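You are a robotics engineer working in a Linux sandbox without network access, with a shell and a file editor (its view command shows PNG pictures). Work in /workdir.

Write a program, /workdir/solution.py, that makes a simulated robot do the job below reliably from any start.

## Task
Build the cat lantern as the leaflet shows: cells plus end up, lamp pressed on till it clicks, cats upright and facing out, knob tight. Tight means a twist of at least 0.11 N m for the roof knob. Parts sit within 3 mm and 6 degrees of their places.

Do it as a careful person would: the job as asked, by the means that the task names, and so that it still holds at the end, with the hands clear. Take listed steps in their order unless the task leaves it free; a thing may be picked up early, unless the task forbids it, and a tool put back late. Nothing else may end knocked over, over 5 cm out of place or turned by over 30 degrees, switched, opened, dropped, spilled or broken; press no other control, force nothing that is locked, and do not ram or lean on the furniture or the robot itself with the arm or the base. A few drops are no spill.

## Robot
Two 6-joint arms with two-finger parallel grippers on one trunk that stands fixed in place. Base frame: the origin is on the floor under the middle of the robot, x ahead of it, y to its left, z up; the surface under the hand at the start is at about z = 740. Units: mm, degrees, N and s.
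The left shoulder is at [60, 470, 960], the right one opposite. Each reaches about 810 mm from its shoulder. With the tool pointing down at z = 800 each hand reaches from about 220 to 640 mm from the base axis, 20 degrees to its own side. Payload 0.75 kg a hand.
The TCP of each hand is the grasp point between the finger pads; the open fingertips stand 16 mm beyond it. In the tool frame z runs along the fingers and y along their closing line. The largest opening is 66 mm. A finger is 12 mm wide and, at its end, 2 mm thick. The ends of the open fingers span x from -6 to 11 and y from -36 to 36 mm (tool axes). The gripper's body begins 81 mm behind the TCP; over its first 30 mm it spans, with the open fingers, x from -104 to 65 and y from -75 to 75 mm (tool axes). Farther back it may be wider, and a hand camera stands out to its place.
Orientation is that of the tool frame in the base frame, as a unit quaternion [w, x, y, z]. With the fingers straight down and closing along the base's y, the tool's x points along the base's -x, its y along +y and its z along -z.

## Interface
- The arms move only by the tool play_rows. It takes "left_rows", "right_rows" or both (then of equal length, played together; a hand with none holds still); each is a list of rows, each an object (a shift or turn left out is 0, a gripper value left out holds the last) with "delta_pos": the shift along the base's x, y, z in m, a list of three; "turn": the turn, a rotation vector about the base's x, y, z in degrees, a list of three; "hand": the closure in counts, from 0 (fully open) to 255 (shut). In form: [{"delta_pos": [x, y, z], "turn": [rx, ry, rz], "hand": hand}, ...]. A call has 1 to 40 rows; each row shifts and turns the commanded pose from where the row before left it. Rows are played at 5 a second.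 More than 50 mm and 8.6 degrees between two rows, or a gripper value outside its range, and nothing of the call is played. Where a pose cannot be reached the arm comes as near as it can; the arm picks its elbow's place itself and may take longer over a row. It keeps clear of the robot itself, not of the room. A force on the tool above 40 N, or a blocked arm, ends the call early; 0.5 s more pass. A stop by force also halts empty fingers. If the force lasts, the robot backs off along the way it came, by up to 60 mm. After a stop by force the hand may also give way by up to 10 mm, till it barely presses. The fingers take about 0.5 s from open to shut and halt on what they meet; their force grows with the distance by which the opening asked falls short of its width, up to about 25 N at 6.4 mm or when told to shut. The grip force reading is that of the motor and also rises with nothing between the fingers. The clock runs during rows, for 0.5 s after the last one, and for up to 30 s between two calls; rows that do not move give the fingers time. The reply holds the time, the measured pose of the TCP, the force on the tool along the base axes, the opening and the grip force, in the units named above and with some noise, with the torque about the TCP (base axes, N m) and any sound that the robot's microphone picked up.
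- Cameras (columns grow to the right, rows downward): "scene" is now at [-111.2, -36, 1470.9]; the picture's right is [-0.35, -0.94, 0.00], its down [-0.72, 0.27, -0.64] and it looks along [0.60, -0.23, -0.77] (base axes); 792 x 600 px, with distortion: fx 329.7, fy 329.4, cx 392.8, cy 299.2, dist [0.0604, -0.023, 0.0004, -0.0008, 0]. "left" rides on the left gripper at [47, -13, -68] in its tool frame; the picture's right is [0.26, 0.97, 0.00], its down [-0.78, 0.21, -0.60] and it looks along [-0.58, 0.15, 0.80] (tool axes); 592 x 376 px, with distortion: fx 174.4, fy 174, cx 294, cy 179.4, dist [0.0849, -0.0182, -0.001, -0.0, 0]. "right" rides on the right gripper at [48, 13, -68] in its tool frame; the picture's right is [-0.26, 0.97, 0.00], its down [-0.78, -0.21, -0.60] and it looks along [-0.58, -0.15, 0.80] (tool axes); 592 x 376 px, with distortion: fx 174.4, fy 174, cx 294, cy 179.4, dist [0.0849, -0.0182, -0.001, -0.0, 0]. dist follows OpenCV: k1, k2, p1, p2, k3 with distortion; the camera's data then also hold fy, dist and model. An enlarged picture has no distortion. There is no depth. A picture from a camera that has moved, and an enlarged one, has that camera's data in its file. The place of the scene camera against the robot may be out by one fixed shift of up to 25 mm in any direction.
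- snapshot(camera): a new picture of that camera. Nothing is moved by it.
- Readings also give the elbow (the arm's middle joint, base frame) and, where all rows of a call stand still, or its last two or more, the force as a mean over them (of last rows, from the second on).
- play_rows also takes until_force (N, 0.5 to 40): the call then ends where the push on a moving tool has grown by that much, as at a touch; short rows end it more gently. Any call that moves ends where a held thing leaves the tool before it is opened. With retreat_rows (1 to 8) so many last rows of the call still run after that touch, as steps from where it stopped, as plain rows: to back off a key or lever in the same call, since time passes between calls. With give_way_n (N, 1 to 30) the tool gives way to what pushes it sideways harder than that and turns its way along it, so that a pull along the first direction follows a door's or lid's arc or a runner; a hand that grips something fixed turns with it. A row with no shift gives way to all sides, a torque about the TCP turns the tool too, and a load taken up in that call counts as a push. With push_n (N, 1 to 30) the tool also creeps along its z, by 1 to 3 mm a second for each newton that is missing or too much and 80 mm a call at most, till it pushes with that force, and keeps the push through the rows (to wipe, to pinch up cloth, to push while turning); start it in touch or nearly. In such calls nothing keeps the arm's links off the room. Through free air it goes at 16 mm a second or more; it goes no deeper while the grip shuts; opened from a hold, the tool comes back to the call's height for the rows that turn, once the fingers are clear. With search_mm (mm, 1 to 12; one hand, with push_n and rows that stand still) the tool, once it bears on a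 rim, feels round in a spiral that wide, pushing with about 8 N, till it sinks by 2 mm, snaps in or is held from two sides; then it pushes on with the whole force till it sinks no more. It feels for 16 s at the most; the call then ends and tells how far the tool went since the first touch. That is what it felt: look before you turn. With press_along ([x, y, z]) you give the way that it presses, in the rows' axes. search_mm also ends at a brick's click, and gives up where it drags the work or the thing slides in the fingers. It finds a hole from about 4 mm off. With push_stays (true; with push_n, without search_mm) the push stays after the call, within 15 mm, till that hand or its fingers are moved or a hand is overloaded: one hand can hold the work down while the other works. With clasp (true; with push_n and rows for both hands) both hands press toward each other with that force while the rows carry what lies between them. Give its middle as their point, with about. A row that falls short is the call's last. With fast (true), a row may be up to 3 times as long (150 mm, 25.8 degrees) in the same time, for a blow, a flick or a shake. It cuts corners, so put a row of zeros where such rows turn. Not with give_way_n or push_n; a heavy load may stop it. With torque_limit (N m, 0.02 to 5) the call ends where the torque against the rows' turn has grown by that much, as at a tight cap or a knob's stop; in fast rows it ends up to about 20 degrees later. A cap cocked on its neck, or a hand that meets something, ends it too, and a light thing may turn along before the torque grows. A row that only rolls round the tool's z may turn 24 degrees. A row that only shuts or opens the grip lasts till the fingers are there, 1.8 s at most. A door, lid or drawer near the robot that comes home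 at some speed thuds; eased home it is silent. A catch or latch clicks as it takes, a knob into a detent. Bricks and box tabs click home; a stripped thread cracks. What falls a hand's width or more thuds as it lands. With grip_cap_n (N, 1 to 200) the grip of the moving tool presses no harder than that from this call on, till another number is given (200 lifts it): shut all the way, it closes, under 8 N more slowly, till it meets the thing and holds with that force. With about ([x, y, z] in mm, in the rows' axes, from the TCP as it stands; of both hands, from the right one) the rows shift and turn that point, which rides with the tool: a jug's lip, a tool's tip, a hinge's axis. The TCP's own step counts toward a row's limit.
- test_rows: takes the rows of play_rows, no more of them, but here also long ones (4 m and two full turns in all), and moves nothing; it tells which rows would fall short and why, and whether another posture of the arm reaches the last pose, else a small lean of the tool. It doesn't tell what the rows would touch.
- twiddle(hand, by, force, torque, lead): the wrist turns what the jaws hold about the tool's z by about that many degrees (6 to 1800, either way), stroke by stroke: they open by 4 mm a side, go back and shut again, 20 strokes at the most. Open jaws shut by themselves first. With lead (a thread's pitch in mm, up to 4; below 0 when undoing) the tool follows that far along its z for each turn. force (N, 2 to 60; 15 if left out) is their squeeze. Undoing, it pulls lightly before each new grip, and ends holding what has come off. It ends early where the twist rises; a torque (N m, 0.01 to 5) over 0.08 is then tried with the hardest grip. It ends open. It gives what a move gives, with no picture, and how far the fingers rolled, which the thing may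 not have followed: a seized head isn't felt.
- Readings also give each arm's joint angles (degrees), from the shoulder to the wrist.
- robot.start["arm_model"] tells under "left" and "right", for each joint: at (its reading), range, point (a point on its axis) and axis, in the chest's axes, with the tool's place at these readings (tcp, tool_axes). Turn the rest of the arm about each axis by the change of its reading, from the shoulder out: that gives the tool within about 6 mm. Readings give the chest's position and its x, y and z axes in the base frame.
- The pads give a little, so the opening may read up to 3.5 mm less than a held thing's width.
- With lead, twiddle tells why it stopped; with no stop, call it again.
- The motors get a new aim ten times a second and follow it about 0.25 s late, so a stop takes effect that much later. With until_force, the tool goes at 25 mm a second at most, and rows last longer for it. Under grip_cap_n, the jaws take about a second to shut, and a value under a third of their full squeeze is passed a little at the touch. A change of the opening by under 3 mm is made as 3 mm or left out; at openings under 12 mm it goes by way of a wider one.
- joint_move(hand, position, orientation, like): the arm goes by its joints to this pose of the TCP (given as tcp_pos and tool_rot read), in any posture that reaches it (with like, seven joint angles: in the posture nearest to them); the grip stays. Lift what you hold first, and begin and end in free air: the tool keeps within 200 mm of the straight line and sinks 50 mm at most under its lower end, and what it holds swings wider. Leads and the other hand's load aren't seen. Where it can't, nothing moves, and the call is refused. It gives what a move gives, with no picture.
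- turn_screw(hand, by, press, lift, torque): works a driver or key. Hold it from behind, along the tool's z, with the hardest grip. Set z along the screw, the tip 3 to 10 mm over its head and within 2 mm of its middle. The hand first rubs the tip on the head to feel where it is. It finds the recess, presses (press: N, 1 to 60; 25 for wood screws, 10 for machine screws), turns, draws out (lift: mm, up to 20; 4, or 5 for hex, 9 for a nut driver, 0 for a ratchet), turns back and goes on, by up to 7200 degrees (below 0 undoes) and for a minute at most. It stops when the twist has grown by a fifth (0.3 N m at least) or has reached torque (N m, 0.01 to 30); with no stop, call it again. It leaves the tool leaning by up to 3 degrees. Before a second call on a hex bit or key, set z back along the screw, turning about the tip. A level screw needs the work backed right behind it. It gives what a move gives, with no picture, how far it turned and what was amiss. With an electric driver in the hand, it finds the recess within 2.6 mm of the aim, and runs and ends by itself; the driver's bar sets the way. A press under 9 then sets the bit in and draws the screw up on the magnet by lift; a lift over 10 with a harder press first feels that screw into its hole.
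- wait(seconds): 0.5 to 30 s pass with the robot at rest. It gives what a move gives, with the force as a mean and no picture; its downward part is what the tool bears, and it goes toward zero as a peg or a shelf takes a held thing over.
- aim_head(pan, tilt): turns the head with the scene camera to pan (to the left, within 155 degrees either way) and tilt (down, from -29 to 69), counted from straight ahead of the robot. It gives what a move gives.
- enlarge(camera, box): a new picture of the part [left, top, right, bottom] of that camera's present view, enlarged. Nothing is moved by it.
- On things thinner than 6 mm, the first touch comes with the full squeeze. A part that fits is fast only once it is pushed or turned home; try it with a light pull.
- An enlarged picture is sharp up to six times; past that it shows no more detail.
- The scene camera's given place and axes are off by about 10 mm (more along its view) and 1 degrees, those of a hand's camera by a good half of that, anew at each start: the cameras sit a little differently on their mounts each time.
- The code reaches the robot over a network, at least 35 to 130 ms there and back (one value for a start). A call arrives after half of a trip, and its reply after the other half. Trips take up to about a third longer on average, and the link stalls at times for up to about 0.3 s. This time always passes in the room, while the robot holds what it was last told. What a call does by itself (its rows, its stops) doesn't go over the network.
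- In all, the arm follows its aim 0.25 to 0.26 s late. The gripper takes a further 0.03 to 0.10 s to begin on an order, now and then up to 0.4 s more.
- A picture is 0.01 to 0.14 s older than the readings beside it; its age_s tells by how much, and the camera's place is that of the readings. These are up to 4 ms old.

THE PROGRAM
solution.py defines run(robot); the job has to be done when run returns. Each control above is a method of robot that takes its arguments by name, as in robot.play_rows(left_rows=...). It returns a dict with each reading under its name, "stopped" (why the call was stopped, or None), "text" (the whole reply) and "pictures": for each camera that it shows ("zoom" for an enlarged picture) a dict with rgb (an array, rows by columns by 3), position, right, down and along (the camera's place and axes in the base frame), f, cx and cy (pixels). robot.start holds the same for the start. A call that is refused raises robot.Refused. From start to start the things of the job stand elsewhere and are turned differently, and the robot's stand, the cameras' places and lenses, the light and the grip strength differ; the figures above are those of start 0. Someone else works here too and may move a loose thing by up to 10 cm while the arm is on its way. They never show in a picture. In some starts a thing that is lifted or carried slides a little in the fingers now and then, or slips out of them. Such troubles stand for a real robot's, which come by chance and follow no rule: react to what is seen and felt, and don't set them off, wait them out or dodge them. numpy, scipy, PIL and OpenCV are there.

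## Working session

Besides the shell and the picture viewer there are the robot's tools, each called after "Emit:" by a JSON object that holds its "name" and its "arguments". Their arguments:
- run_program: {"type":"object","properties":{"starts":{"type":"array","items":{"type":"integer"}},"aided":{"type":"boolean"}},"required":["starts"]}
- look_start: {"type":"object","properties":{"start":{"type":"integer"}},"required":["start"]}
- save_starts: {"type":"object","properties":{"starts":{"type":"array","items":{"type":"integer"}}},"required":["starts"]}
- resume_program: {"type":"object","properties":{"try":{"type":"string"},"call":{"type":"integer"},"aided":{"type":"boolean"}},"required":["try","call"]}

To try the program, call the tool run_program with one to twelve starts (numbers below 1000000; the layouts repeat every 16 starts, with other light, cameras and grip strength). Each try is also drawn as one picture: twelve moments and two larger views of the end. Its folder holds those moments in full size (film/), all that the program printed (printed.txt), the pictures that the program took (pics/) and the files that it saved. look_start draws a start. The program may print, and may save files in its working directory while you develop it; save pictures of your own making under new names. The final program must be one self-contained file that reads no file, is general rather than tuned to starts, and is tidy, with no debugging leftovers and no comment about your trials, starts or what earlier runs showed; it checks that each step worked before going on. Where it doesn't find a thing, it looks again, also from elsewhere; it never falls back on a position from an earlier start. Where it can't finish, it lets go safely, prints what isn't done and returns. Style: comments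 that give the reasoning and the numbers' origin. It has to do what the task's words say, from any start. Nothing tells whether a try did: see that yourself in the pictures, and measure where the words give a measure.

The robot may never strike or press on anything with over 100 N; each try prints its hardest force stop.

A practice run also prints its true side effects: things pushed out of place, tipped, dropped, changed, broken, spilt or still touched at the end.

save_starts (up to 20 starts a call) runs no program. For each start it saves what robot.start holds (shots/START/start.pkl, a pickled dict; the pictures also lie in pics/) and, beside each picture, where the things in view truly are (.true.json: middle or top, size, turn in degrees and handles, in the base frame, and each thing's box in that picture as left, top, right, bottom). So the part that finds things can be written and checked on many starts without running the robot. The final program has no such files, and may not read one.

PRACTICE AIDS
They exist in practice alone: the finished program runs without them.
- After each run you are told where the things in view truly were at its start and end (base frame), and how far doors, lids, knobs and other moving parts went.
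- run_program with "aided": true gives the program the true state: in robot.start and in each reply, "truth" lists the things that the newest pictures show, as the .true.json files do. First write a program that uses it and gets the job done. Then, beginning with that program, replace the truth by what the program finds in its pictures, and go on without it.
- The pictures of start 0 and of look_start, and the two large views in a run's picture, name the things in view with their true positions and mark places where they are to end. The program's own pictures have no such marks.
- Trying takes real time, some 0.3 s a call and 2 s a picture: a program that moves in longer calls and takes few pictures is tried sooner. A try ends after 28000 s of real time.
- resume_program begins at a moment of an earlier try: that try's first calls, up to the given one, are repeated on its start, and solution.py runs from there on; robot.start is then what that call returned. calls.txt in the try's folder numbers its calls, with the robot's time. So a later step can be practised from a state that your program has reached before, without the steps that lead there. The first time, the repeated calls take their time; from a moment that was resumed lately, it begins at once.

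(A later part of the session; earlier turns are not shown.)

```bash
cd /workdir && cat src/65_planning.py src/70_building.py
```

```text
# ---------------------------------------------------------------- choosing grips
# The kit lies mostly on the left and the lantern on the right, and with the tool upright
# neither arm reaches both.  So every grip is rated for each arm where a part lies and where it
# belongs, and a part is passed from hand to hand if no one grip serves for both.

GAP = 12             # the open fingers are this much wider than the part
BACK = 40            # the fingers come and go by this much along their length
PASSING = 6          # what passing a part costs, against about 1 for leaning the tool by 30 degrees


def opened(width):
    """Openings under 12 mm are reached by way of wider ones, so they are not asked for."""
    return np.clip(width + GAP, 15, WIDEST)


def strain(q):
    """What a posture costs: joints near their ends, and a twisted wrist."""
    slack = room_in_joints(q)
    cost = np.maximum(10 - slack, 0) ** 2 / 40 + (np.abs(q[..., 3]) + np.abs(q[..., 5])) / 300
    return np.where(slack > 0, cost, np.inf)


def effort(arm, room, poses, widths, moves):
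    """What it costs to work at each of these tool poses; infinite where the arm cannot.

    moves lists the way there and back as (rise, mm back along the tool, whether the hand is open).
    """
    shape, poses = poses.shape[:-2], poses.reshape(-1, 4, 4)
    widths = np.broadcast_to(widths, shape).ravel()
    legs = [shifted(poses @ at(z=-back), Z * rise) for rise, back, _ in moves]
    q = np.array([arm.joints(leg) for leg in legs])
    cost = strain(q).max(0) + (angle_between(poses[:, :3, 2], -Z) / 30) ** 2
    # Near a straight wrist a short move would whirl the forearm round.
    cost[np.ptp(q, axis=0).max(1) > 40] = np.inf
    good = np.isfinite(cost)
    for margins, fine in (((1, 2, 5), np.inf), ((2, 4, 8), 8), ((3, 6, 12), 1.5), ((5, 9, 16), 0.7)):
        for leg, joints, (_, _, is_open) in zip(legs, q, moves):
            for width in np.unique(widths):
                mine = good & (widths == width)
                good[mine] = room.takes_hand(leg[mine], arm.side, opened(width) if is_open else width, margins)
            good[good] = room.clear(leg[good] @ arm.wrist(joints[good]), FOREARM_POINTS, 16)
        cost[~good] += fine
    return cost.reshape(shape)


def headroom(kind, T, room):
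    """How far a part must rise from a pose to be 8 mm clear of everything."""
    points = carry(T, kind.points)
    return max(20, (room.height(points, 8) - points[:, 2]).max() + 8)


def pick_efforts(arm, room, part):
    """The cost of taking a part, for each of its grips and each turn that maps it on itself."""
    kind = part.kind
    rise = headroom(kind, part.T, room)
    moves = [(0, 0, True), (0, BACK / 2, True), (0, BACK, True), (rise / 2, 0, False), (rise, 0, False)]
    return effort(arm, room, part.T @ kind.turns @ kind.grips[:, None], kind.widths[:, None], moves) + kind.costs[:, None]


def place_efforts(arm, room, kind, seat, grips, widths):
    """The cost of seating a part, for each of these grips, each turn and each height of letting go."""
    rise = max(headroom(kind, seat, room), kind.entry + 8)
    poses = seat @ kind.turns @ grips[:, None]
    return np.stack([effort(arm, room, poses, np.reshape(widths, (-1, 1)), [
        (rise, 0, False), ((rise + drop) / 2, 0, False), (drop, 0, True), (drop, BACK / 2, True), (drop, BACK, True)])
        + drop / 10 for drop in kind.drops], -1)


def best_of(costs):
    """The least cost in a table, and where it stands."""
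    return costs.min(), np.unravel_index(costs.argmin(), costs.shape)


def hands_apart(other, T, side, width):
    """The least distance from a hand to the points of another.  The palm's points lie far apart, so it needs more."""
    tips, roots, palm = hand_points(side, width)
    gaps = other.query(carry(T, np.concatenate([tips, roots, palm])), distance_upper_bound=22)[0]
    return (np.minimum(gaps, 22) - np.repeat([0, 4, 12], [len(tips), len(roots), len(palm)])).min()


class Ways:
    """What it costs to bring a part to one seat from any grip, with up to two passes."""

    def __init__(self, bench, kind, seat, room):
        self.bench, self.kind, self.seat, self.known = bench, kind, seat, {}
        direct = {arm: place_efforts(arm, room, kind, seat, kind.grips, kind.widths).min((1, 2)) + kind.costs
                  for arm in bench.arms}
        # A first guess at the passes: two hands need about a right angle between them.
        axes = (kind.turns @ kind.grips[:, None])[..., :3, 2]
        apart = np.einsum('ik,jtk->ijt', axes[:, 0], axes).min(2)
        passing = np.where(apart < 0.6, PASSING + 1.5 * (1 + apart) ** 2, np.inf)
        self.hoped = [direct]
        for _ in range(2):
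            self.hoped.append({arm: np.minimum(direct[arm], (passing + self.hoped[-1][bench.other(arm)]).min(1))
                               for arm in direct})

    def cost(self, arm, g, passes=2):
        """The cost from holding a part by its grip number g."""
        if (arm, g, passes) not in self.known:
            cost = self.hoped[0][arm][g]
            if self.hoped[passes][arm][g] < cost:
                cost = min(cost, self.meeting(arm, self.kind.grips[g], self.kind.widths[g], passes - 1)[0])
            self.known[arm, g, passes] = cost
        return self.known[arm, g, passes]

    def meeting(self, giver, grip, width, more=1):
        """The best pass, with so many more to follow at most: cost, giver's tool pose, taker's grip and width."""
        bench, kind, taker = self.bench, self.kind, self.bench.other(giver)
        turns = kind.turns[::1 + kind.folds // 24]
        grips = (turns @ kind.grips[:, None]).reshape(-1, 4, 4)
        hoped = np.repeat(self.hoped[more][taker], len(turns))
        near = np.flatnonzero(np.isfinite(hoped) & (grips[:, :3, 2] @ grip[:3, 2] < 0.6))
        grips, hoped, numbers = grips[near], hoped[near], near // len(turns)
        # The hands meet midway between the shoulders, each from its own side, at any spin about that line.
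        across = unit(grips[:, :3, 2] - grip[:3, 2]) * giver.sign
        side = unit(np.cross(across, grips[:, :3, 2] + grip[:3, 2] + 0.01 * grip[:3, 0]))
        middle = (grips[:, :3] @ [*PINCH, 1] + carry(grip, PINCH)) / 2
        spins = pose([-70, bench.deck.T[1, 3], 200], about(1, np.arange(0, 360, 20)))
        places = spins @ inv(pose(middle, np.stack([side, across, np.cross(side, across)], -1)))[:, None]
        tools = {giver: places @ grip, taker: places @ grips[:, None]}
        postures = sum(strain(arm.joints(T)) + strain(arm.joints(T @ at(z=-BACK))) / 2 + np.maximum(T[..., 2, 2], 0) * 4
                       for arm, T in tools.items())
        costs = PASSING + postures.min(1, initial=np.inf) / 2
        hand = [cKDTree(carry(grip, np.concatenate(hand_points(giver.side, w)))) for w in (width, opened(width))]
        room, best = bench.room(), (np.inf,)
        for k in np.argsort(costs + hoped):
            if costs[k] + hoped[k] >= best[0]:
                break
            # First the taker's open hand comes, then the giver's opens and goes.
            gap, held, spin = 9, kind.widths[numbers[k]], postures[k].argmin()
            for given, G, w in ((0, grips[k], held), (0, grips[k], opened(held)), (1, grips[k], held),
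                                (0, grips[k] @ at(z=-15), opened(held)), (1, shifted(grips[k], 15 * grip[:3, 2]), held)):
                gap = min(gap, hands_apart(hand[given], G, taker.side, w)) if gap > 2 else gap
            cost = costs[k] + (9 - gap) ** 2 / 8
            if gap > 2 and cost + hoped[k] < best[0] and all(
                    room.takes_hand(T[k, spin, None], arm.side, WIDEST, (20, 20, 20))[0] for arm, T in tools.items()):
                cost += self.cost(taker, numbers[k], more)
                if cost < best[0]:
                    best = (cost, tools[giver][k, spin], grips[k], held)
        return best


def in_order(bench, kind, seats):
    """The ways to some seats, in an order that leaves the hand room at all of them.

    It is found backward: the last seat is the one that is easiest with all the others filled.
    """
    seats, ordered = list(seats), []
    spare = [p for p in bench.parts if p.kind is kind and p.seat is None]
    while seats:
        ways = [Ways(bench, kind, seat, bench.room(spare * (not ordered), [
            Part(kind, other) for other in seats if other is not seat])) for seat in seats]
        last = np.argmin([min(costs.min() for costs in w.hoped[0].values()) for w in ways])
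        ordered.insert(0, ways[last])
        del seats[last]
    return ordered


def choose(bench, ordered):
    """The part to take for the first of these seats, the arm, the grip and its width."""
    ways, kind = ordered[0], ordered[0].kind
    parts = [p for p in bench.parts if p.kind is kind and p.seat is None]
    # A part that is hemmed in now may be free later, so the later seats count on room all round.
    room = bench.room(parts)
    later = np.array([[min(*((costs[arm].min(1) + w.hoped[2][arm]).min() for arm in costs), 50) for w in ordered]
                      for costs in ({arm: pick_efforts(arm, room, p) for arm in bench.arms} for p in parts)])[:, 1:]
    options = []
    for k, part in enumerate(parts):
        rest, room = np.delete(later, k, 0), bench.room([part])
        rest = rest[linear_sum_assignment(rest)].sum()
        for arm in bench.arms:
            options += [(rest + costs.min(), part, arm, g, costs.argmin())
                        for g, costs in enumerate(pick_efforts(arm, room, part))]
    best = (np.inf,)
    for cost, part, arm, g, t in sorted(options, key=lambda o: o[0] + ways.hoped[2][o[2]][o[3]]):
        if cost + ways.hoped[2][arm][g] >= best[0] or len(ways.known) > 60 and np.isfinite(best[0]):
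            break
        if cost + ways.cost(arm, g) < best[0]:
            best = (cost + ways.cost(arm, g), part, arm, kind.turns[t] @ kind.grips[g], kind.widths[g])
    if len(best) == 1:
        raise Trouble(f'no hand can bring a {kind.name} to its place')
    return best[1:]
# ---------------------------------------------------------------- building

class Lost(Trouble):
    """A part is not where it was thought to be."""

    def __init__(self, part):
        super().__init__(f'the {part.kind.name} is not where it was')
        self.part = part


def doubt_in_hand(part, shift, angle):
    """A held part's covariance.  Between the pads it can slide, and swing about their closing line."""
    J = transfer(pose(-PINCH) @ part.T)
    return J @ spread((shift, 0.6, shift), (0.8, angle, 2)) @ J.T


class Builder:
    """Takes the parts one by one to their seats, and checks each move by sight and touch."""

    def __init__(self, robot):
        self.bench = Bench(robot)

    def check_held(self, arm, part):
        """The pads give by up to 3.5 mm; on the thin panels they read 1.2 mm less."""
        if arm.width < max(part.width - 5, 0.8):
            raise Lost(part)

    def measure_held(self, arm, part, bearers=(), focus=None):
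        self.check_held(arm, part)
        first = part.T
        for shift, angle in ((1, 2.5), (4, 12)):
            part.T, part.cov = first, doubt_in_hand(part, shift, angle)
            if self.bench.measure(arm, part, bearers, focus) > 0.4:
                return
        raise Trouble(f'the {part.kind.name} cannot be made out in the hand')

    def take(self, arm, part, grip, width):
        """With the open hand BACK mm from a part: measures it, reaches for it and shuts the fingers."""
        for _ in range(3):
            if self.bench.measure(arm, part) < 0.3:
                raise Lost(part)
            goal = part.place() @ grip
            miss = change_of(arm.tool.T, goal @ at(z=-BACK))
            if norm(miss[:2]) < 2.5 and norm(miss[3:]) < 4:
                break
            arm.slide(goal @ at(z=-BACK))
        for back in (14, 0, 0, 0):
            stopped = arm.slide(goal @ at(z=-back), 8, free=back > 0)['stopped']
            miss = change_of(goal, arm.tool.T)
            #dbg dbg('  reached',back,miss,arm.force)
            if stopped or norm(miss[:3]) < 1.4:
                break
        if norm(miss[:3]) < 3:
            arm.grip(0)
            #dbg dbg('gripped',part.kind.name,arm.width,change_of(goal,arm.tool.T),arm.force)
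            if max(width - 4, 0.8) < arm.width < width + 1.5:
                # The pads centre the part and square it to themselves.
                return inv(nudged(grip, miss * [1, 0, 1, 0, 1, 0]))
            arm.grip(opened(width))
        arm.slide(goal @ at(z=-BACK))
        raise Trouble(f'the fingers did not get hold of the {part.kind.name}')

    def pick(self, part, arm, grip, width):
        bench = self.bench
        bench.rest(bench.other(arm))
        arm.grip(opened(width))
        bench.travel(arm, arm.joints(part.T @ grip @ at(z=-BACK)))
        part.cov = doubt_at(part, (2, 2, 0.7), (1.5, 1.5, 3))
        held = self.take(arm, part, grip, width)
        rise = headroom(part.kind, part.T, bench.room([part]))
        part.parent, part.T, part.width = arm.tool, held, width
        arm.slide(shifted(arm.tool.T, Z * rise), 7)
        self.check_held(arm, part)

    def hand_over(self, giver, part, meeting, grip, width):
        bench, taker = self.bench, self.bench.other(giver)
        bench.rest(taker)
        bench.travel(giver, giver.joints(meeting))
        self.measure_held(giver, part)
        taker.grip(opened(width))
        bench.travel(taker, taker.joints(part.place() @ grip @ at(z=-BACK)))
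        part.cov = doubt_at(part, 1.5, 0.7)
        held = self.take(taker, part, grip, width)
        giver.grip(opened(part.width))
        part.parent, part.T, part.width = taker.tool, held, width
        giver.slide(giver.tool.T @ at(z=-BACK - 20), 10)
        self.measure_held(taker, part)
        bench.rest(giver)

    def guides(self, kind, seat):
        """The seated parts that guide a part to this seat."""
        found = [p for p in self.bench.parts if p.kind is kind.bearer and norm((p.seat - seat)[:2, 3]) < kind.shape.radius]
        for part in found:
            part.cov = spread(0.3, (0.8, 0.8, 1)) if part.kind is POSTS else spread((1, 1, 0.5), (0.5, 0.5, 1))
        return found

    def lower(self, arm, part, seat, drop):
        """Brings a held part over its seat and lets it down, feeling whether it goes in."""
        bench, kind = self.bench, part.kind

        def tool_for(height):
            return shifted(guided(seat, bearers, height), Z * height) @ inv(part.T)

        def sink(height, pace):
            """Goes down toward a height; returns the height that the part has reached."""
            goal = tool_for(height)
            arm.slide(goal, pace, free=False)
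            self.check_held(arm, part)
            #dbg dbg('  down',height,part.place()[:3,3]-(goal@part.T)[:3,3],arm.force)
            return (part.place() - seat)[2, 3]

        bearers = self.guides(kind, seat)
        lowest = part.points[part.points[:, 2] < 8]
        bench.travel(arm, arm.joints(tool_for(max(headroom(kind, seat, bench.room()), kind.entry + 8) + 6)))
        self.measure_held(arm, part, bearers)
        for _ in range(6):
            arm.slide(tool_for(kind.entry + 5), 6, free=part.place()[2, 3] > seat[2, 3] + kind.entry + 8)
            self.measure_held(arm, part, self.guides(kind, seat), np.r_[
                carry(part.place(), lowest), around(carry(seat, Z * kind.entry), 16)])
            #dbg dbg('  hover',part.place()[:3,3]-(tool_for(kind.entry+5)@part.T)[:3,3],arm.force)
            if sink(kind.caught - 4.5, 2) < kind.caught:
                break
            #dbg dbg('BLOCKED',kind.name)
        else:
            raise Trouble(f'the {kind.name} does not go into its seat')
        for height in np.linspace(kind.caught, drop - 1, int((kind.caught - drop) / 18) + 2)[1:]:
            if kind.caught - 4.5 > height and sink(height, 4) > height + 6:
                break

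    def let_go(self, arm, part):
        arm.grip(opened(part.width))
        part.attach(None)
        arm.slide(arm.tool.T @ at(z=-BACK), 8)

    def check_seated(self, arm, part, seat, drop):
        part.T = shifted(guided(seat, self.guides(part.kind, seat), 0), Z * drop / 3)
        part.cov = spread((0.7, 0.7, 2 + drop / 2), (1.2, 1.2, 1.5))
        if self.bench.measure(arm, part) < 0.3:
            raise Lost(part)
        miss = change_of(seat, part.T)
        #dbg dbg('SEATED',part.kind.name,miss)
        if norm(miss[:2]) > 2.5 or abs(miss[2]) > 2.5 + 1.5 * (part.kind is LAMPS) or norm(miss[3:]) > 5:
            raise Trouble(f'the {part.kind.name} does not sit right')
        part.seat = seat

    def bring(self, part, ways):
        """Takes a held part to its seat, by way of the other hand where that is better."""
        bench, kind = self.bench, part.kind
        for more in (1, 0, 0, 0):
            arm = next(a for a in bench.arms if a.tool is part.parent)
            grip = inv(part.T)
            cost, (_, k, d) = best_of(place_efforts(arm, bench.room(), kind, ways.seat, grip[None], part.width))
            passing = ways.meeting(arm, grip, part.width, more) if cost > PASSING else (np.inf,)
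            #dbg dbg('bring',arm.side,cost,kind.drops[d],passing[0])
            if passing[0] < cost:
                self.hand_over(arm, part, *passing[1:])
            elif np.isfinite(cost):
                seat = ways.seat @ kind.turns[k]
                self.lower(arm, part, seat, kind.drops[d])
                #dbg if kind is KNOBS: return try_knob(self,arm,part,seat)
                self.let_go(arm, part)
                self.check_seated(arm, part, seat, kind.drops[d])
                return
            else:
                break
        raise Trouble(f'no hand can bring the {kind.name} to its place')

    def come_upon(self, part, point, width):
        """Brings the better placed hand, upright and open, with its TCP BACK mm over a point of a seated part."""
        bench = self.bench
        poses = pose(carry(part.seat, point), np.array([
            pointing(azimuth, tilt, roll - azimuth) for tilt in (0, 2, 4, 7, 11)
            for azimuth in range(0, 360, 30 if tilt else 360) for roll in range(0, 360, 15)]))
        room = bench.room([part])
        costs = np.array([effort(arm, room, poses, width, [(0, 0, True), (0, BACK, True)]) for arm in bench.arms])
        cost, (a, k) = best_of(costs + angle_between(poses[:, :3, 2], -Z) / 2)
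        if np.isinf(cost):
            raise Trouble(f'no hand reaches the {part.kind.name} from above')
        arm = bench.arms[a]
        #dbg dbg('UPON',arm.side,cost,angle_between(poses[k,:3,2],-Z))
        bench.rest(bench.other(arm))
        arm.grip(opened(width))
        bench.travel(arm, arm.joints(poses[k] @ at(z=-BACK)))
        part.cov = spread((0.7, 0.7, 1.5), 1)
        bench.measure(arm, part)
        return arm, shifted(poses[k], (part.T - part.seat)[:3, 3])

    def snap_lamp(self):
        """Presses on the lamp's disc, with a fingertip on each side of its boss, till it clicks."""
        lamp = next(p for p in self.bench.parts if p.kind is LAMPS)
        arm, touch = self.come_upon(lamp, Z * (8.9 + 16), 16)
        arm.slide(touch @ at(z=-14), 8)
        arm.slide(touch @ at(z=2), 4, free=False)
        for force in range(12, 60, 4):
            reply = arm.press(force)
            #dbg dbg('  press',force,change_of(touch,arm.tool.T)[:3],arm.force,reply.get(arm.side+'_mean force'))
            if 'heard' in reply['text'] or reply['stopped']:
                break
        arm.press(2)
        arm.slide(arm.tool.T @ at(z=-BACK), 8, free=False)
        self.check_seated(arm, lamp, lamp.seat, 0)

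    def fill(self, ordered):
        """Puts a part in the first of these seats.  What slips or has been moved is sought anew."""
        bench, kind = self.bench, ordered[0].kind
        #dbg mark(bench)
        for tries_left in range(4, -1, -1):
            try:
                part = next((p for p in bench.parts if p.parent), None)
                if part is None:
                    part, *how = choose(bench, ordered)
                    #dbg dbg('CHOSE',kind.name,part.middle(),how[0].side,'tilt',angle_between(how[1][:3,2],-Z),carry(how[1],PINCH))
                    self.pick(part, *how)
                self.bring(part, ordered[0])
                return
            except Trouble as trouble:
                #dbg dbg('TROUBLE',trouble)
                if not tries_left:
                    raise
                if isinstance(trouble, Lost):
                    bench.parts.remove(trouble.part)
                    bench.search([kind], trouble.part.middle())

    def survey(self):
        bench = self.bench
        bench.find_board()
        for arm in bench.arms:
            bench.calibrate(arm)
            bench.rest(arm)
        bench.search([CELLS, CELLS, CELLS, LAMPS, DIFFUSERS, ROOFS, KNOBS])

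    def build(self):
        bench = self.bench
        self.survey()
        for kind, seats in STEPS:
            #dbg seats=[s for s in seats if kind not in SKIP and not any(p.seat is not None and p.kind is kind and norm((p.seat-s)[:3,3])<1 for p in bench.parts)]
            #dbg if not seats: continue
            ordered = in_order(bench, kind, seats)
            while ordered:
                self.fill(ordered)
                ordered.pop(0)
            if kind is LAMPS:
                self.snap_lamp()
        for arm in bench.arms:
            bench.rest(arm)


def guided(seat, bearers, height):
    """A seat, shifted and turned as far as its guides stand off their own seats at a height over it."""
    if not bearers:
        return seat
    meant = np.concatenate([around([*b.seat[:2, 3], seat[2, 3] + height], (3, 3, 0)) for b in bearers])
    found = np.concatenate([carry(b.T @ inv(b.seat), points) for b, points in zip(bearers, meant.reshape(-1, 8, 3))])
    a, b = ((points - points.mean(0)) @ [1, 1j, 0] for points in (meant, found))
    yaw = np.angle((b * a.conj()).sum()) / RAD
    return pose(found.mean(0) * [1, 1, 0]) @ at(yaw=yaw) @ pose(-meant.mean(0) * [1, 1, 0]) @ seat


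def run(robot):
    try:
        Builder(robot).build()
        print('The lantern is built.')
    except Trouble as trouble:
        #dbg dbg('GAVE UP',trouble)
        print('Not done:', trouble)
```

```bash
cd /workdir && cat src/20_shapes.py src/25_gripper.py src/30_vision.py
```

```text
# ---------------------------------------------------------------- the kit
# Sizes are measured in enlarged pictures of the parts, to about 0.1 mm.  The board's frame has
# its origin on the board under the middle of the lantern's base, x away from the robot, z up.

BROWN, GREY, BLACK, WOOD = (165, 100, 58), (70, 65, 65), (42, 29, 18), (227, 200, 148)
CREAM, ORANGE, STEEL, WHITE = (188, 159, 120), (235, 180, 85), (195, 190, 185), (215, 210, 202)
BLUE, GOLD, AMBER, YELLOW = (56, 57, 78), (190, 135, 45), (225, 190, 140), (228, 220, 148)

BOARD_X, BOARD_Y, TABLE_Z = 135, 369, -14    # half sizes; the table lies one board's thickness lower
CORNER = 54.0                                # from the lantern's middle to a post
SILL = 20.6                                  # height of the sockets and of the sills between them
CUP = 15.5                                   # from the middle to a cell's cup
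POST_HOLDERS = [(-7.8 + 55 * i, 122 + 50 * j) for i in range(3) for j in range(2)]
PANEL_RACKS = [(-7.8 + 55 * i, 245 + 80 * j) for i in range(3) for j in range(2)]
CELL_RINGS = [(-88, 245 + 45 * i) for i in range(3)]
FRAME_REST = (66, -170, 9)


def triangle(flat, apex):
    """A triangle with cut corners, one of them toward -x, by its sides' distances from the middle."""
    y = (apex - flat / 2) / np.sin(60 * RAD)
    return np.array([turn(Z * 120 * k) @ [flat, side * y, 0] for k in range(3) for side in (-1, 1)])[:, :2]


def rib(bevel):
    """The outline of one of a post's three ribs, which lies toward -x between two grooves."""
    radius, groove = 8.5 - bevel, 1.85 + bevel
    lip = np.arcsin(groove / radius) / RAD
    outer = [radius * heading(a) for a in np.linspace(120 + lip, 240 - lip, 5)]
    return np.array(outer + [turn(Z * 240) @ [3.3, -groove, 0], turn(Z * 120) @ [3.3, groove, 0]])[:, :2]


BASE = joined(
    lathe([(69, 0), (69, 7.1), (68, 8)], BROWN, 6, 30),
    block(6, 42, 8, SILL - 0.1, BROWN).moved(at(CORNER * np.cos(30 * RAD))).around(6),
    loft([(triangle(7.25, 9.25), 8), (triangle(7.25, 9.25), SILL), (triangle(4.95, 6.95), SILL),
          (triangle(4.05, 6.05), SILL - 1.2), (triangle(4.05, 6.05), 8.5)], BROWN).moved(at(CORNER)).around(6, 30),
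    lathe([(9.47, 8), (9.47, 26.5), (8.4, 26.5), (7.45, 25.5), (7.45, 8.5)], BROWN).moved(at(CUP)).around(3),
    lathe([(4, 8), (4, 65.5), (3, 66.6)], STEEL, 16))
BOARD = joined(
    block(2 * BOARD_X, 2 * BOARD_Y, TABLE_Z, 0, WOOD),
    block(8.8, 27.6, 0, 7.6, GREY).moved(at(63.4)).around(3),
    *(lathe([(10.4, 0), (10.4, 12.6), (8.3, 12.6), (8.3, 0.5)], GREY, 16).moved(at(*p)) for p in CELL_RINGS),
    *(lathe([(9.9, 0), (9.9, 12.5), (7.5, 12.5), (7.5, 0.5)], GREY, 16).moved(at(*p)) for p in POST_HOLDERS),
    *(loft([(rectangle(10.6, 54.7), 0), (rectangle(10.6, 54.7), 12), (rectangle(4, 47.7), 12),
            (rectangle(4, 47.7), 0.5)], GREY).moved(at(*p)) for p in PANEL_RACKS))
POST = joined(
    loft([(triangle(3, 5), 0), (triangle(3.9, 5.9), 0.9), (triangle(3.9, 5.9), 11.2)], BLACK),
    loft([(rib(0), 11.2), (rib(0), 83), (rib(0.9), 84)], BLACK).around(3),
    lathe([(3.8, 11.2), (3.8, 84)], BLACK, 6, 30),
    lathe([(2.95, 84), (2.95, 89.3), (1.35, 90.9)], BLACK, 12))
PANEL = block(3, 46.5, 0, 70.7, CREAM)
FRAME = joined(
    block(10, 38.5, 0.8, 7.7, ORANGE).moved(at(CORNER * np.cos(30 * RAD))).around(6),
    lathe([(3.4, 1.3), (4.7, 0), (9.05, 0), (9.05, 8), (4.7, 8), (3.4, 6.7), (3.4, 1.3)], ORANGE, 16)
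    .moved(at(CORNER)).around(6, 30))
CELL = lathe([(6.3, 0), (7, 0.8), (7, 34.2), (7, 48.7), (6.2, 49.5), (2.7, 49.5), (2.7, 50.1)],
             [BLUE] * 3 + [WHITE] * 3 + [STEEL] * 2)
LAMP = lathe([(4.2, 8), (4.2, 1.1), (5.3, 0), (22.75, 0), (22.75, 8.9), (10, 8.9), (10, 18.4), (4.9, 18.6), (4.9, 20.2)],
             [WHITE] * 8 + [YELLOW] * 2, 32)
DIFFUSER = lathe([(10.5, 13.6), (10.5, 1), (11.5, 0), (13.5, 0), (13.5, 13.5), (12.35, 16.2), (3, 17.8)], AMBER, 32)
KNOB = lathe([(4.3, 9), (4.3, 0.8), (5.1, 0), (9.2, 0), (9.2, 9.6), (13.4, 12.4), (13.4, 22.6), (9.6, 25.9), (4, 26.8)], GOLD)
ROOF = joined(
    loft([(slab(38.2, 40.2, -15, 15), 0), (slab(38.2, 41.4, -15, 15), 2), (slab(38.2, 41.4, -15, 15), 6.8)], BROWN).around(6),
    lathe([(68, 6.8), (68, 9.3), (16, 33.9), (16, 47)], BROWN, 6, 30),
    lathe([(3.8, 47), (3.8, 56)], STEEL, 12))
# ---------------------------------------------------------------- the robot and the room
# The hand is measured in the scene camera's pictures and given in the tool's frame.

def box(x0, x1, y0, y1, z0, z1):
    return loft([(slab(x0, x1, y0, y1), z0), (slab(x0, x1, y0, y1), z1)], GREY)


def finger(way):
    """A finger whose tip touches y = 0, from sections (z, x from, x to, y from, y to)."""
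    sections = [(-78, -15, 21, 7, 32), (-56, -27, 25, 7.4, 33), (-42, -22.8, 20, 6, 27.7), (16, -1.6, 8.5, 0, 1.7)]
    return loft([(slab(x0, x1, *sorted((way * y0, way * y1))), z) for z, x0, x1, y0, y1 in sections], GREY)


FINGERS = [finger(1), finger(-1)]
# The rail, the wrist, the housing and its stalk on the back of the hand, and the hand's camera.
PALMS = {side: joined(box(-20, 22, -75, 75, -111, -75), box(-28, 28, -28, 28, -200, -111),
                      box(-106, -55, -23, 23, -142, -92), box(-55, -20, -18, 18, -135, -88),
                      box(34, 66, y - 15, y + 15, -92, -60)) for side, y in (('left', -13), ('right', 13))}
LOWER_ARM = box(-42, 42, -34, 34, -300, 22)
PINCH = np.array([3.4, 0, 11])                   # the middle of the pads, 5 mm behind the tips
DECK = box(-150, 180, -620, 620, 700, 835)       # the plate that the arms stand on, in the robot's frame
# The leaflet leans back by 30.5 degrees behind the board.  The wedge holds it wherever it may stand there.
LEAFLET = loft([(slab(0.59 * z, 0.59 * z + 4, -211, 211), z) for z in np.linspace(0, 262, 19)], WHITE)
LEAFLET_REST = (180, 35, TABLE_Z + 1)
WEDGE = loft([(slab(z / 2 - 42, 200, -310, 310), z) for z in range(0, 300, 20)], WHITE)
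# ---------------------------------------------------------------- seeing
# Poses are measured by laying the edges of the shapes over those of a picture.

class Frame:
    """An uncertain pose in a parent frame (the board, if none), and the shape that stands there."""

    def __init__(self, T, cov=None, parent=None, shape=None):
        self.T, self.cov, self.parent, self.shape = T, cov, parent, shape

    def place(self):
        return self.T if self.parent is None else self.parent.place() @ self.T

    def rides_on(self, other):
        return self is other or self.parent is not None and self.parent.rides_on(other)

    def attach(self, parent):
        self.T = self.place() if parent is None else inv(parent.place()) @ self.place()
        self.parent = parent


class View:
    """An enlarged picture (these have no distortion) and the frame of its camera."""

    def __init__(self, picture, camera):
        self.camera, self.covers, self.light = camera, [], np.zeros(3)
        self.f, self.centre = picture['f'], np.array([picture['cx'], picture['cy']])
        self.rgb = np.asarray(picture['rgb'], np.float32)
        self.size = np.array(self.rgb.shape[1::-1])
        self.smooth = cv2.GaussianBlur(self.rgb, (0, 0), 0.9)
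        self.gx = cv2.Sobel(self.smooth, cv2.CV_32F, 1, 0, scale=1 / 8)
        self.gy = cv2.Sobel(self.smooth, cv2.CV_32F, 0, 1, scale=1 / 8)
        # Most pixels lie on no edge, so the median slope is the camera's grain.
        self.faint = max(2.0, 2.5 * np.median(np.hypot(self.gx[::3, ::3], self.gy[::3, ::3])))
        self.found = self.distances = None

    def freeze(self, covers):
        """Makes the view fit to keep: notes where its camera and the robot's own parts now are."""
        self.camera = Frame(self.camera.place()) if self.camera.parent else self.camera
        self.covers = [Frame(thing.place(), shape=thing.shape) for thing in covers]
        return self

    def pixels(self, points):
        """Where points given in the camera's axes show."""
        return points[..., :2] / np.maximum(points[..., 2:], 1e-6) * self.f + self.centre

    def project(self, points):
        return self.pixels(carry(inv(self.camera.place()), points))

    def rays(self, pixels):
        flat = (np.asarray(pixels, float) - self.centre) / self.f
        return np.concatenate([flat, np.ones_like(flat[..., :1])], -1)

    def on_level(self, pixels, z):
        """The points at height z that these pixels show."""
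        T = self.camera.place()
        way = self.rays(pixels) @ T[:3, :3].T
        return T[:3, 3] + way * ((z - T[2, 3]) / way[..., 2:])

    def inside(self, pixels, border=4):
        return ((pixels > border) & (pixels < self.size - 1 - border)).all(-1)

    def read(self, image, pixels):
        grid = np.asarray(pixels, np.float32).reshape(len(pixels), -1, 2)
        values = cv2.remap(image, grid, None, cv2.INTER_LINEAR, borderMode=cv2.BORDER_REPLICATE)
        return values.reshape(*np.shape(pixels)[:-1], -1)

    def edge_distances(self):
        """For each of 8 directions, every pixel's distance to the nearest edge that faces that way."""
        if self.distances is None:
            best = np.argmax(self.gx ** 2 + self.gy ** 2, 2)[..., None]
            gx, gy = (np.take_along_axis(g, best, 2)[..., 0] for g in (self.gx, self.gy))
            self.found = cv2.Canny((gx * 16).astype(np.int16), (gy * 16).astype(np.int16),
                                   16 * self.faint, 16 * 1.8 * self.faint, L2gradient=True) > 0
            way = np.arctan2(gy, gx) * (8 / np.pi)
            self.distances = np.array([cv2.distanceTransform(
                (~self.found | (np.abs(wrapped(way - k, 8)) > 0.9)).astype(np.uint8), cv2.DIST_L2, 3)
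                for k in range(8)])
        return self.distances

    def surfaces(self, things):
        """The triangles that face the camera within its view, in its axes, and whose they are."""
        back = inv(self.camera.place())
        low, high = self.rays([[0, 0], self.size])[:, :2]
        found, owners = [np.zeros((0, 3, 3))], [np.zeros((0, 2), int)]
        for k, thing in enumerate(things):
            t = carry(back @ thing.place(), thing.shape.triangles)
            out = (t[..., :2] < low * t[..., 2:]).all(1) | (t[..., :2] > high * t[..., 2:]).all(1)
            keep = np.flatnonzero(~out.any(1))
            keep = keep[(np.cross(t[keep, 0], t[keep, 1]) * t[keep, 2]).sum(1) < 0]
            found.append(t[keep])
            owners.append(np.c_[np.full(len(keep), k), keep])
        return np.concatenate(found), np.concatenate(owners)

    def covered(self, things):
        """A picture that is 1 where these things show."""
        mask = np.zeros(self.size[::-1], np.uint8)
        for corners in self.surfaces(things)[0]:
            kept = []
            for a, b in zip(corners, np.roll(corners, -1, axis=0)):
                kept += [a] if a[2] > 5 else []
                kept += [a + (b - a) * (5 - a[2]) / (b[2] - a[2])] if (a[2] > 5) != (b[2] > 5) else []
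            if kept:
                cv2.fillConvexPoly(mask, np.round(self.pixels(np.array(kept))).astype(np.int32), 1)
        return mask

    def cast(self, triangles, pixels):
        """The depth of the nearest of these triangles at each pixel, and its index (-1 for none)."""
        rays = self.rays(pixels).astype(np.float32)
        sides = np.cross(triangles, np.roll(triangles, -1, axis=1))
        volume = (sides[:, 0] * triangles[:, 2]).sum(1)
        walls = unit(sides).astype(np.float32)
        depth, index = np.full(len(rays), np.inf), np.full(len(rays), -1)
        for start in range(0, len(rays), 1000):
            i, j = np.nonzero(np.logical_and.reduce([rays[start:start + 1000] @ walls[:, k].T <= 0
                                                     for k in range(3)]))
            i += start
            far = volume[j] / np.minimum((rays[i] * sides[j].sum(1)).sum(1), -1e-9)
            order = np.argsort(-far)
            depth[i[order]], index[i[order]] = far[order], j[order]
        return depth, index


class Outline:
    """Points along those edges of some things that a view should show."""

    def __init__(self, view, things, others, most=700, whole=False):
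        self.view, self.things = view, things
        back = inv(view.camera.place())
        ends, owner = [], []
        for k, thing in enumerate(things):
            T, shape = back @ thing.place(), thing.shape
            e = carry(T, shape.edges)
            facing = ((shape.normals @ T[:3, :3].T) * unit(e[:, :1])).sum(2) < 0
            shows = (facing[:, 0] != facing[:, 1]) | (shape.sharp & facing.any(1))
            ends.append(e[shows & (e[..., 2].max(1) > 20)])
            owner.append(np.full(len(ends[-1]), k))
        ends, owner = np.concatenate(ends), np.concatenate(owner)
        # Cut edges short 20 mm before the camera, then space points evenly in the picture.
        for a, b in ((0, 1), (1, 0)):
            near = ends[:, a, 2] < 20
            part = (20 - ends[near, a, 2:]) / (ends[near, b, 2:] - ends[near, a, 2:])
            ends[near, a] += part * (ends[near, b] - ends[near, a])
        px = view.pixels(ends)
        length = norm(px[:, 1] - px[:, 0], axis=1)
        length[(px < 0).all(1).any(1) | (px > view.size).all(1).any(1)] = 0
        total = np.cumsum(length)
        along = np.arange(2, total[-1] if len(total) else 0, 4.0)
        edge = np.searchsorted(total, along)
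        part = (1 - (total[edge] - along) / length[edge])[:, None]
        pixels = px[edge, 0] * (1 - part) + px[edge, 1] * part
        keep = np.flatnonzero(view.inside(pixels, 6))
        keep = keep[::1 + len(keep) // (2 * most)]
        edge, part, pixels = edge[keep], part[keep], pixels[keep]
        depth = 1 / ((1 - part[:, 0]) / ends[edge, 0, 2] + part[:, 0] / ends[edge, 1, 2])
        solid = things if whole else things + [t for t in others if t not in things] + view.covers
        front = view.cast(view.surfaces(solid)[0], pixels)[0]
        keep = np.flatnonzero(front > depth - 0.3)
        edge = edge[keep]
        self.pixels, self.owner = pixels[keep], owner[edge]
        self.points = view.rays(self.pixels) * depth[keep, None]
        self.normal = unit(px[edge, 1] - px[edge, 0]) @ [[0, 1], [-1, 0]]
        # An edge is found to about 0.4 pixel, and the shapes are true to about 0.1 mm.
        self.noise = np.hypot(0.4, 0.1 * view.f / depth[keep])

    def motion(self, free):
        """How each point moves in the picture with a change of the free frames: points x 2 x 6n."""
        view, p = self.view, self.points
        lens = np.zeros((len(p), 2, 3))
        lens[:, 0, 0] = lens[:, 1, 1] = view.f / p[:, 2]
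        lens[:, :, 2] = -view.f * p[:, :2] / p[:, 2:] ** 2
        columns = []
        for frame in free:
            T = inv(view.camera.place()) @ frame.place()
            sign = np.array([int(t.rides_on(frame)) for t in self.things]) - view.camera.rides_on(frame)
            swing = np.cross(T[:3, :3].T, (p - T[:3, 3])[:, None]).transpose(0, 2, 1) * RAD
            columns.append(np.concatenate([lens @ T[:3, :3], lens @ swing], 2) * sign[self.owner, None, None])
        return np.concatenate(columns, 2)

    def candidates(self, reach):
        """The three clearest edges across each point: their offsets in pixels and their weights."""
        view, steps = self.view, np.arange(-reach - 1, reach + 2)
        spots = self.pixels[:, None] + steps[:, None] * self.normal[:, None]
        n, gx, gy = self.normal[:, None, None], view.read(view.gx, spots), view.read(view.gy, spots)
        across = norm(gx * n[..., 0] + gy * n[..., 1], axis=2) / 1.5
        aslant = norm(gx * n[..., 1] - gy * n[..., 0], axis=2) / 1.5
        a, b, c = across[:, :-2], across[:, 1:-1], across[:, 2:]
        peak = (b > a) & (b >= c) & (b > view.faint) & (aslant[:, 1:-1] < 0.6 * b)
        offset = steps[1:-1] + 0.5 * (a - c) / np.minimum(a - 2 * b + c, -1e-6) * peak
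        weight = peak * b / (b + 3 * view.faint)
        best = np.argsort(-weight, 1)[:, :3]
        return np.take_along_axis(offset, best, 1), np.take_along_axis(weight, best, 1)

    def agreement(self):
        """Which points have an edge of the picture right under them."""
        if not len(self.pixels):
            return np.zeros(0, bool)
        offset, weight = self.candidates(4)
        return ((weight > 0) & (np.abs(offset) < 0.8 + 1.5 * self.noise[:, None])).any(1)


def block_diagonal(blocks):
    M = np.zeros((6 * len(blocks),) * 2)
    for k, b in enumerate(blocks):
        M[6 * k:6 * k + 6, 6 * k:6 * k + 6] = b
    return M


def search(outlines, free, cov):
    """The change, within the reach of cov, that brings the outlines nearest to edges of the pictures.

    Many guesses are scored, and the best ones bred, while the tolerated distance shrinks.
    """
    random = np.random.default_rng(0)
    root = np.linalg.cholesky(cov)
    picks = [slice(None, None, 1 + len(o.pixels) // 220) for o in outlines]
    moves = [o.motion(free)[pick] @ root for o, pick in zip(outlines, picks)]
    flat = np.concatenate(moves).reshape(-1, len(cov))
    power, axes = np.linalg.eigh(flat.T @ flat / len(flat))
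    swing = np.sqrt(np.maximum(power, 1e-9))
    tolerance = 1.5
    while np.prod(np.maximum(1, 2.5 * swing / tolerance)) > 3000:
        tolerance *= 1.15
    guesses = random.standard_normal((4000, len(cov))) * 1.25 * (swing > 0.3 * tolerance)
    guesses[0] = 0
    while True:
        score = -0.004 * (guesses ** 2).sum(1)
        for o, pick, move in zip(outlines, picks, moves):
            distances = o.view.edge_distances()
            way = np.round(np.arctan2(o.normal[pick, 1], o.normal[pick, 0]) * 8 / np.pi).astype(int) % 8
            u, v = (np.clip(np.float32(guesses) @ np.float32(move[:, k] @ axes).T + o.pixels[pick, k] + 0.5,
                            0, o.view.size[k] - 1).astype(np.int32) for k in (0, 1))
            near = distances[way, v, u] / tolerance
            score += (1 / (1 + near * near)).sum(1) / (len(flat) / 2)
        best = guesses[np.argsort(-score)[:50]]
        if tolerance <= 1.5:
            return root @ axes @ best[0]
        jitter = np.minimum(0.7 * tolerance / swing, 0.4)
        guesses = np.r_[best, np.repeat(best, 24, 0) + random.standard_normal((1200, len(cov))) * jitter]
        tolerance = max(1.5, 0.7 * tolerance)


def fit(views, things, free, others, wide=True):
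    """Moves the free frames till the things lie on the pictures' edges, within their covariances.

    Returns the share of the outline that agrees, the number of its points and the new covariances.
    """
    first = [frame.T for frame in free]
    cov = block_diagonal([frame.cov for frame in free])
    prior = np.linalg.inv(cov)
    information = prior
    for reach in ((0,) if wide else ()) + (6, 3):
        outlines = [o for o in (Outline(view, things, others) for view in views) if len(o.pixels) > 5]
        if not outlines:
            return 0.0, 0, [frame.cov for frame in free]
        if reach == 0:
            step = search(outlines, free, cov)
        else:
            J = np.concatenate([(o.motion(free) * o.normal[..., None]).sum(1) for o in outlines])
            offset, weight = (np.concatenate(c) for c in zip(*(o.candidates(reach) for o in outlines)))
            noise = np.concatenate([o.noise for o in outlines])[:, None]
            gone = np.concatenate([change_of(T, frame.T) for T, frame in zip(first, free)])
            step = np.zeros(len(cov))
            for slack in np.geomspace(reach / 2.5, reach / 8, 7):
                miss = offset - (J @ step)[:, None]
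                like = weight * np.exp(-0.5 * miss ** 2 / (slack ** 2 + noise ** 2))
                # Neighbouring points err alike, so about eight of them count as one.
                share = like / (like.sum(1, keepdims=True) + 0.15) / noise ** 2 / 8
                information = prior + (J * share.sum(1)[:, None]).T @ J
                step = np.linalg.solve(information, J.T @ (share * offset).sum(1) - prior @ gone)
        for k, frame in enumerate(free):
            frame.T = nudged(frame.T, step[6 * k:6 * k + 6])
    agree = ((weight > 0) & (np.abs(offset - (J @ step)[:, None]) < 0.6 + 1.5 * noise)).any(1)
    after = np.linalg.inv(information)
    return agree.mean(), len(agree), [after[k:k + 6, k:k + 6] for k in range(0, len(after), 6)]
```

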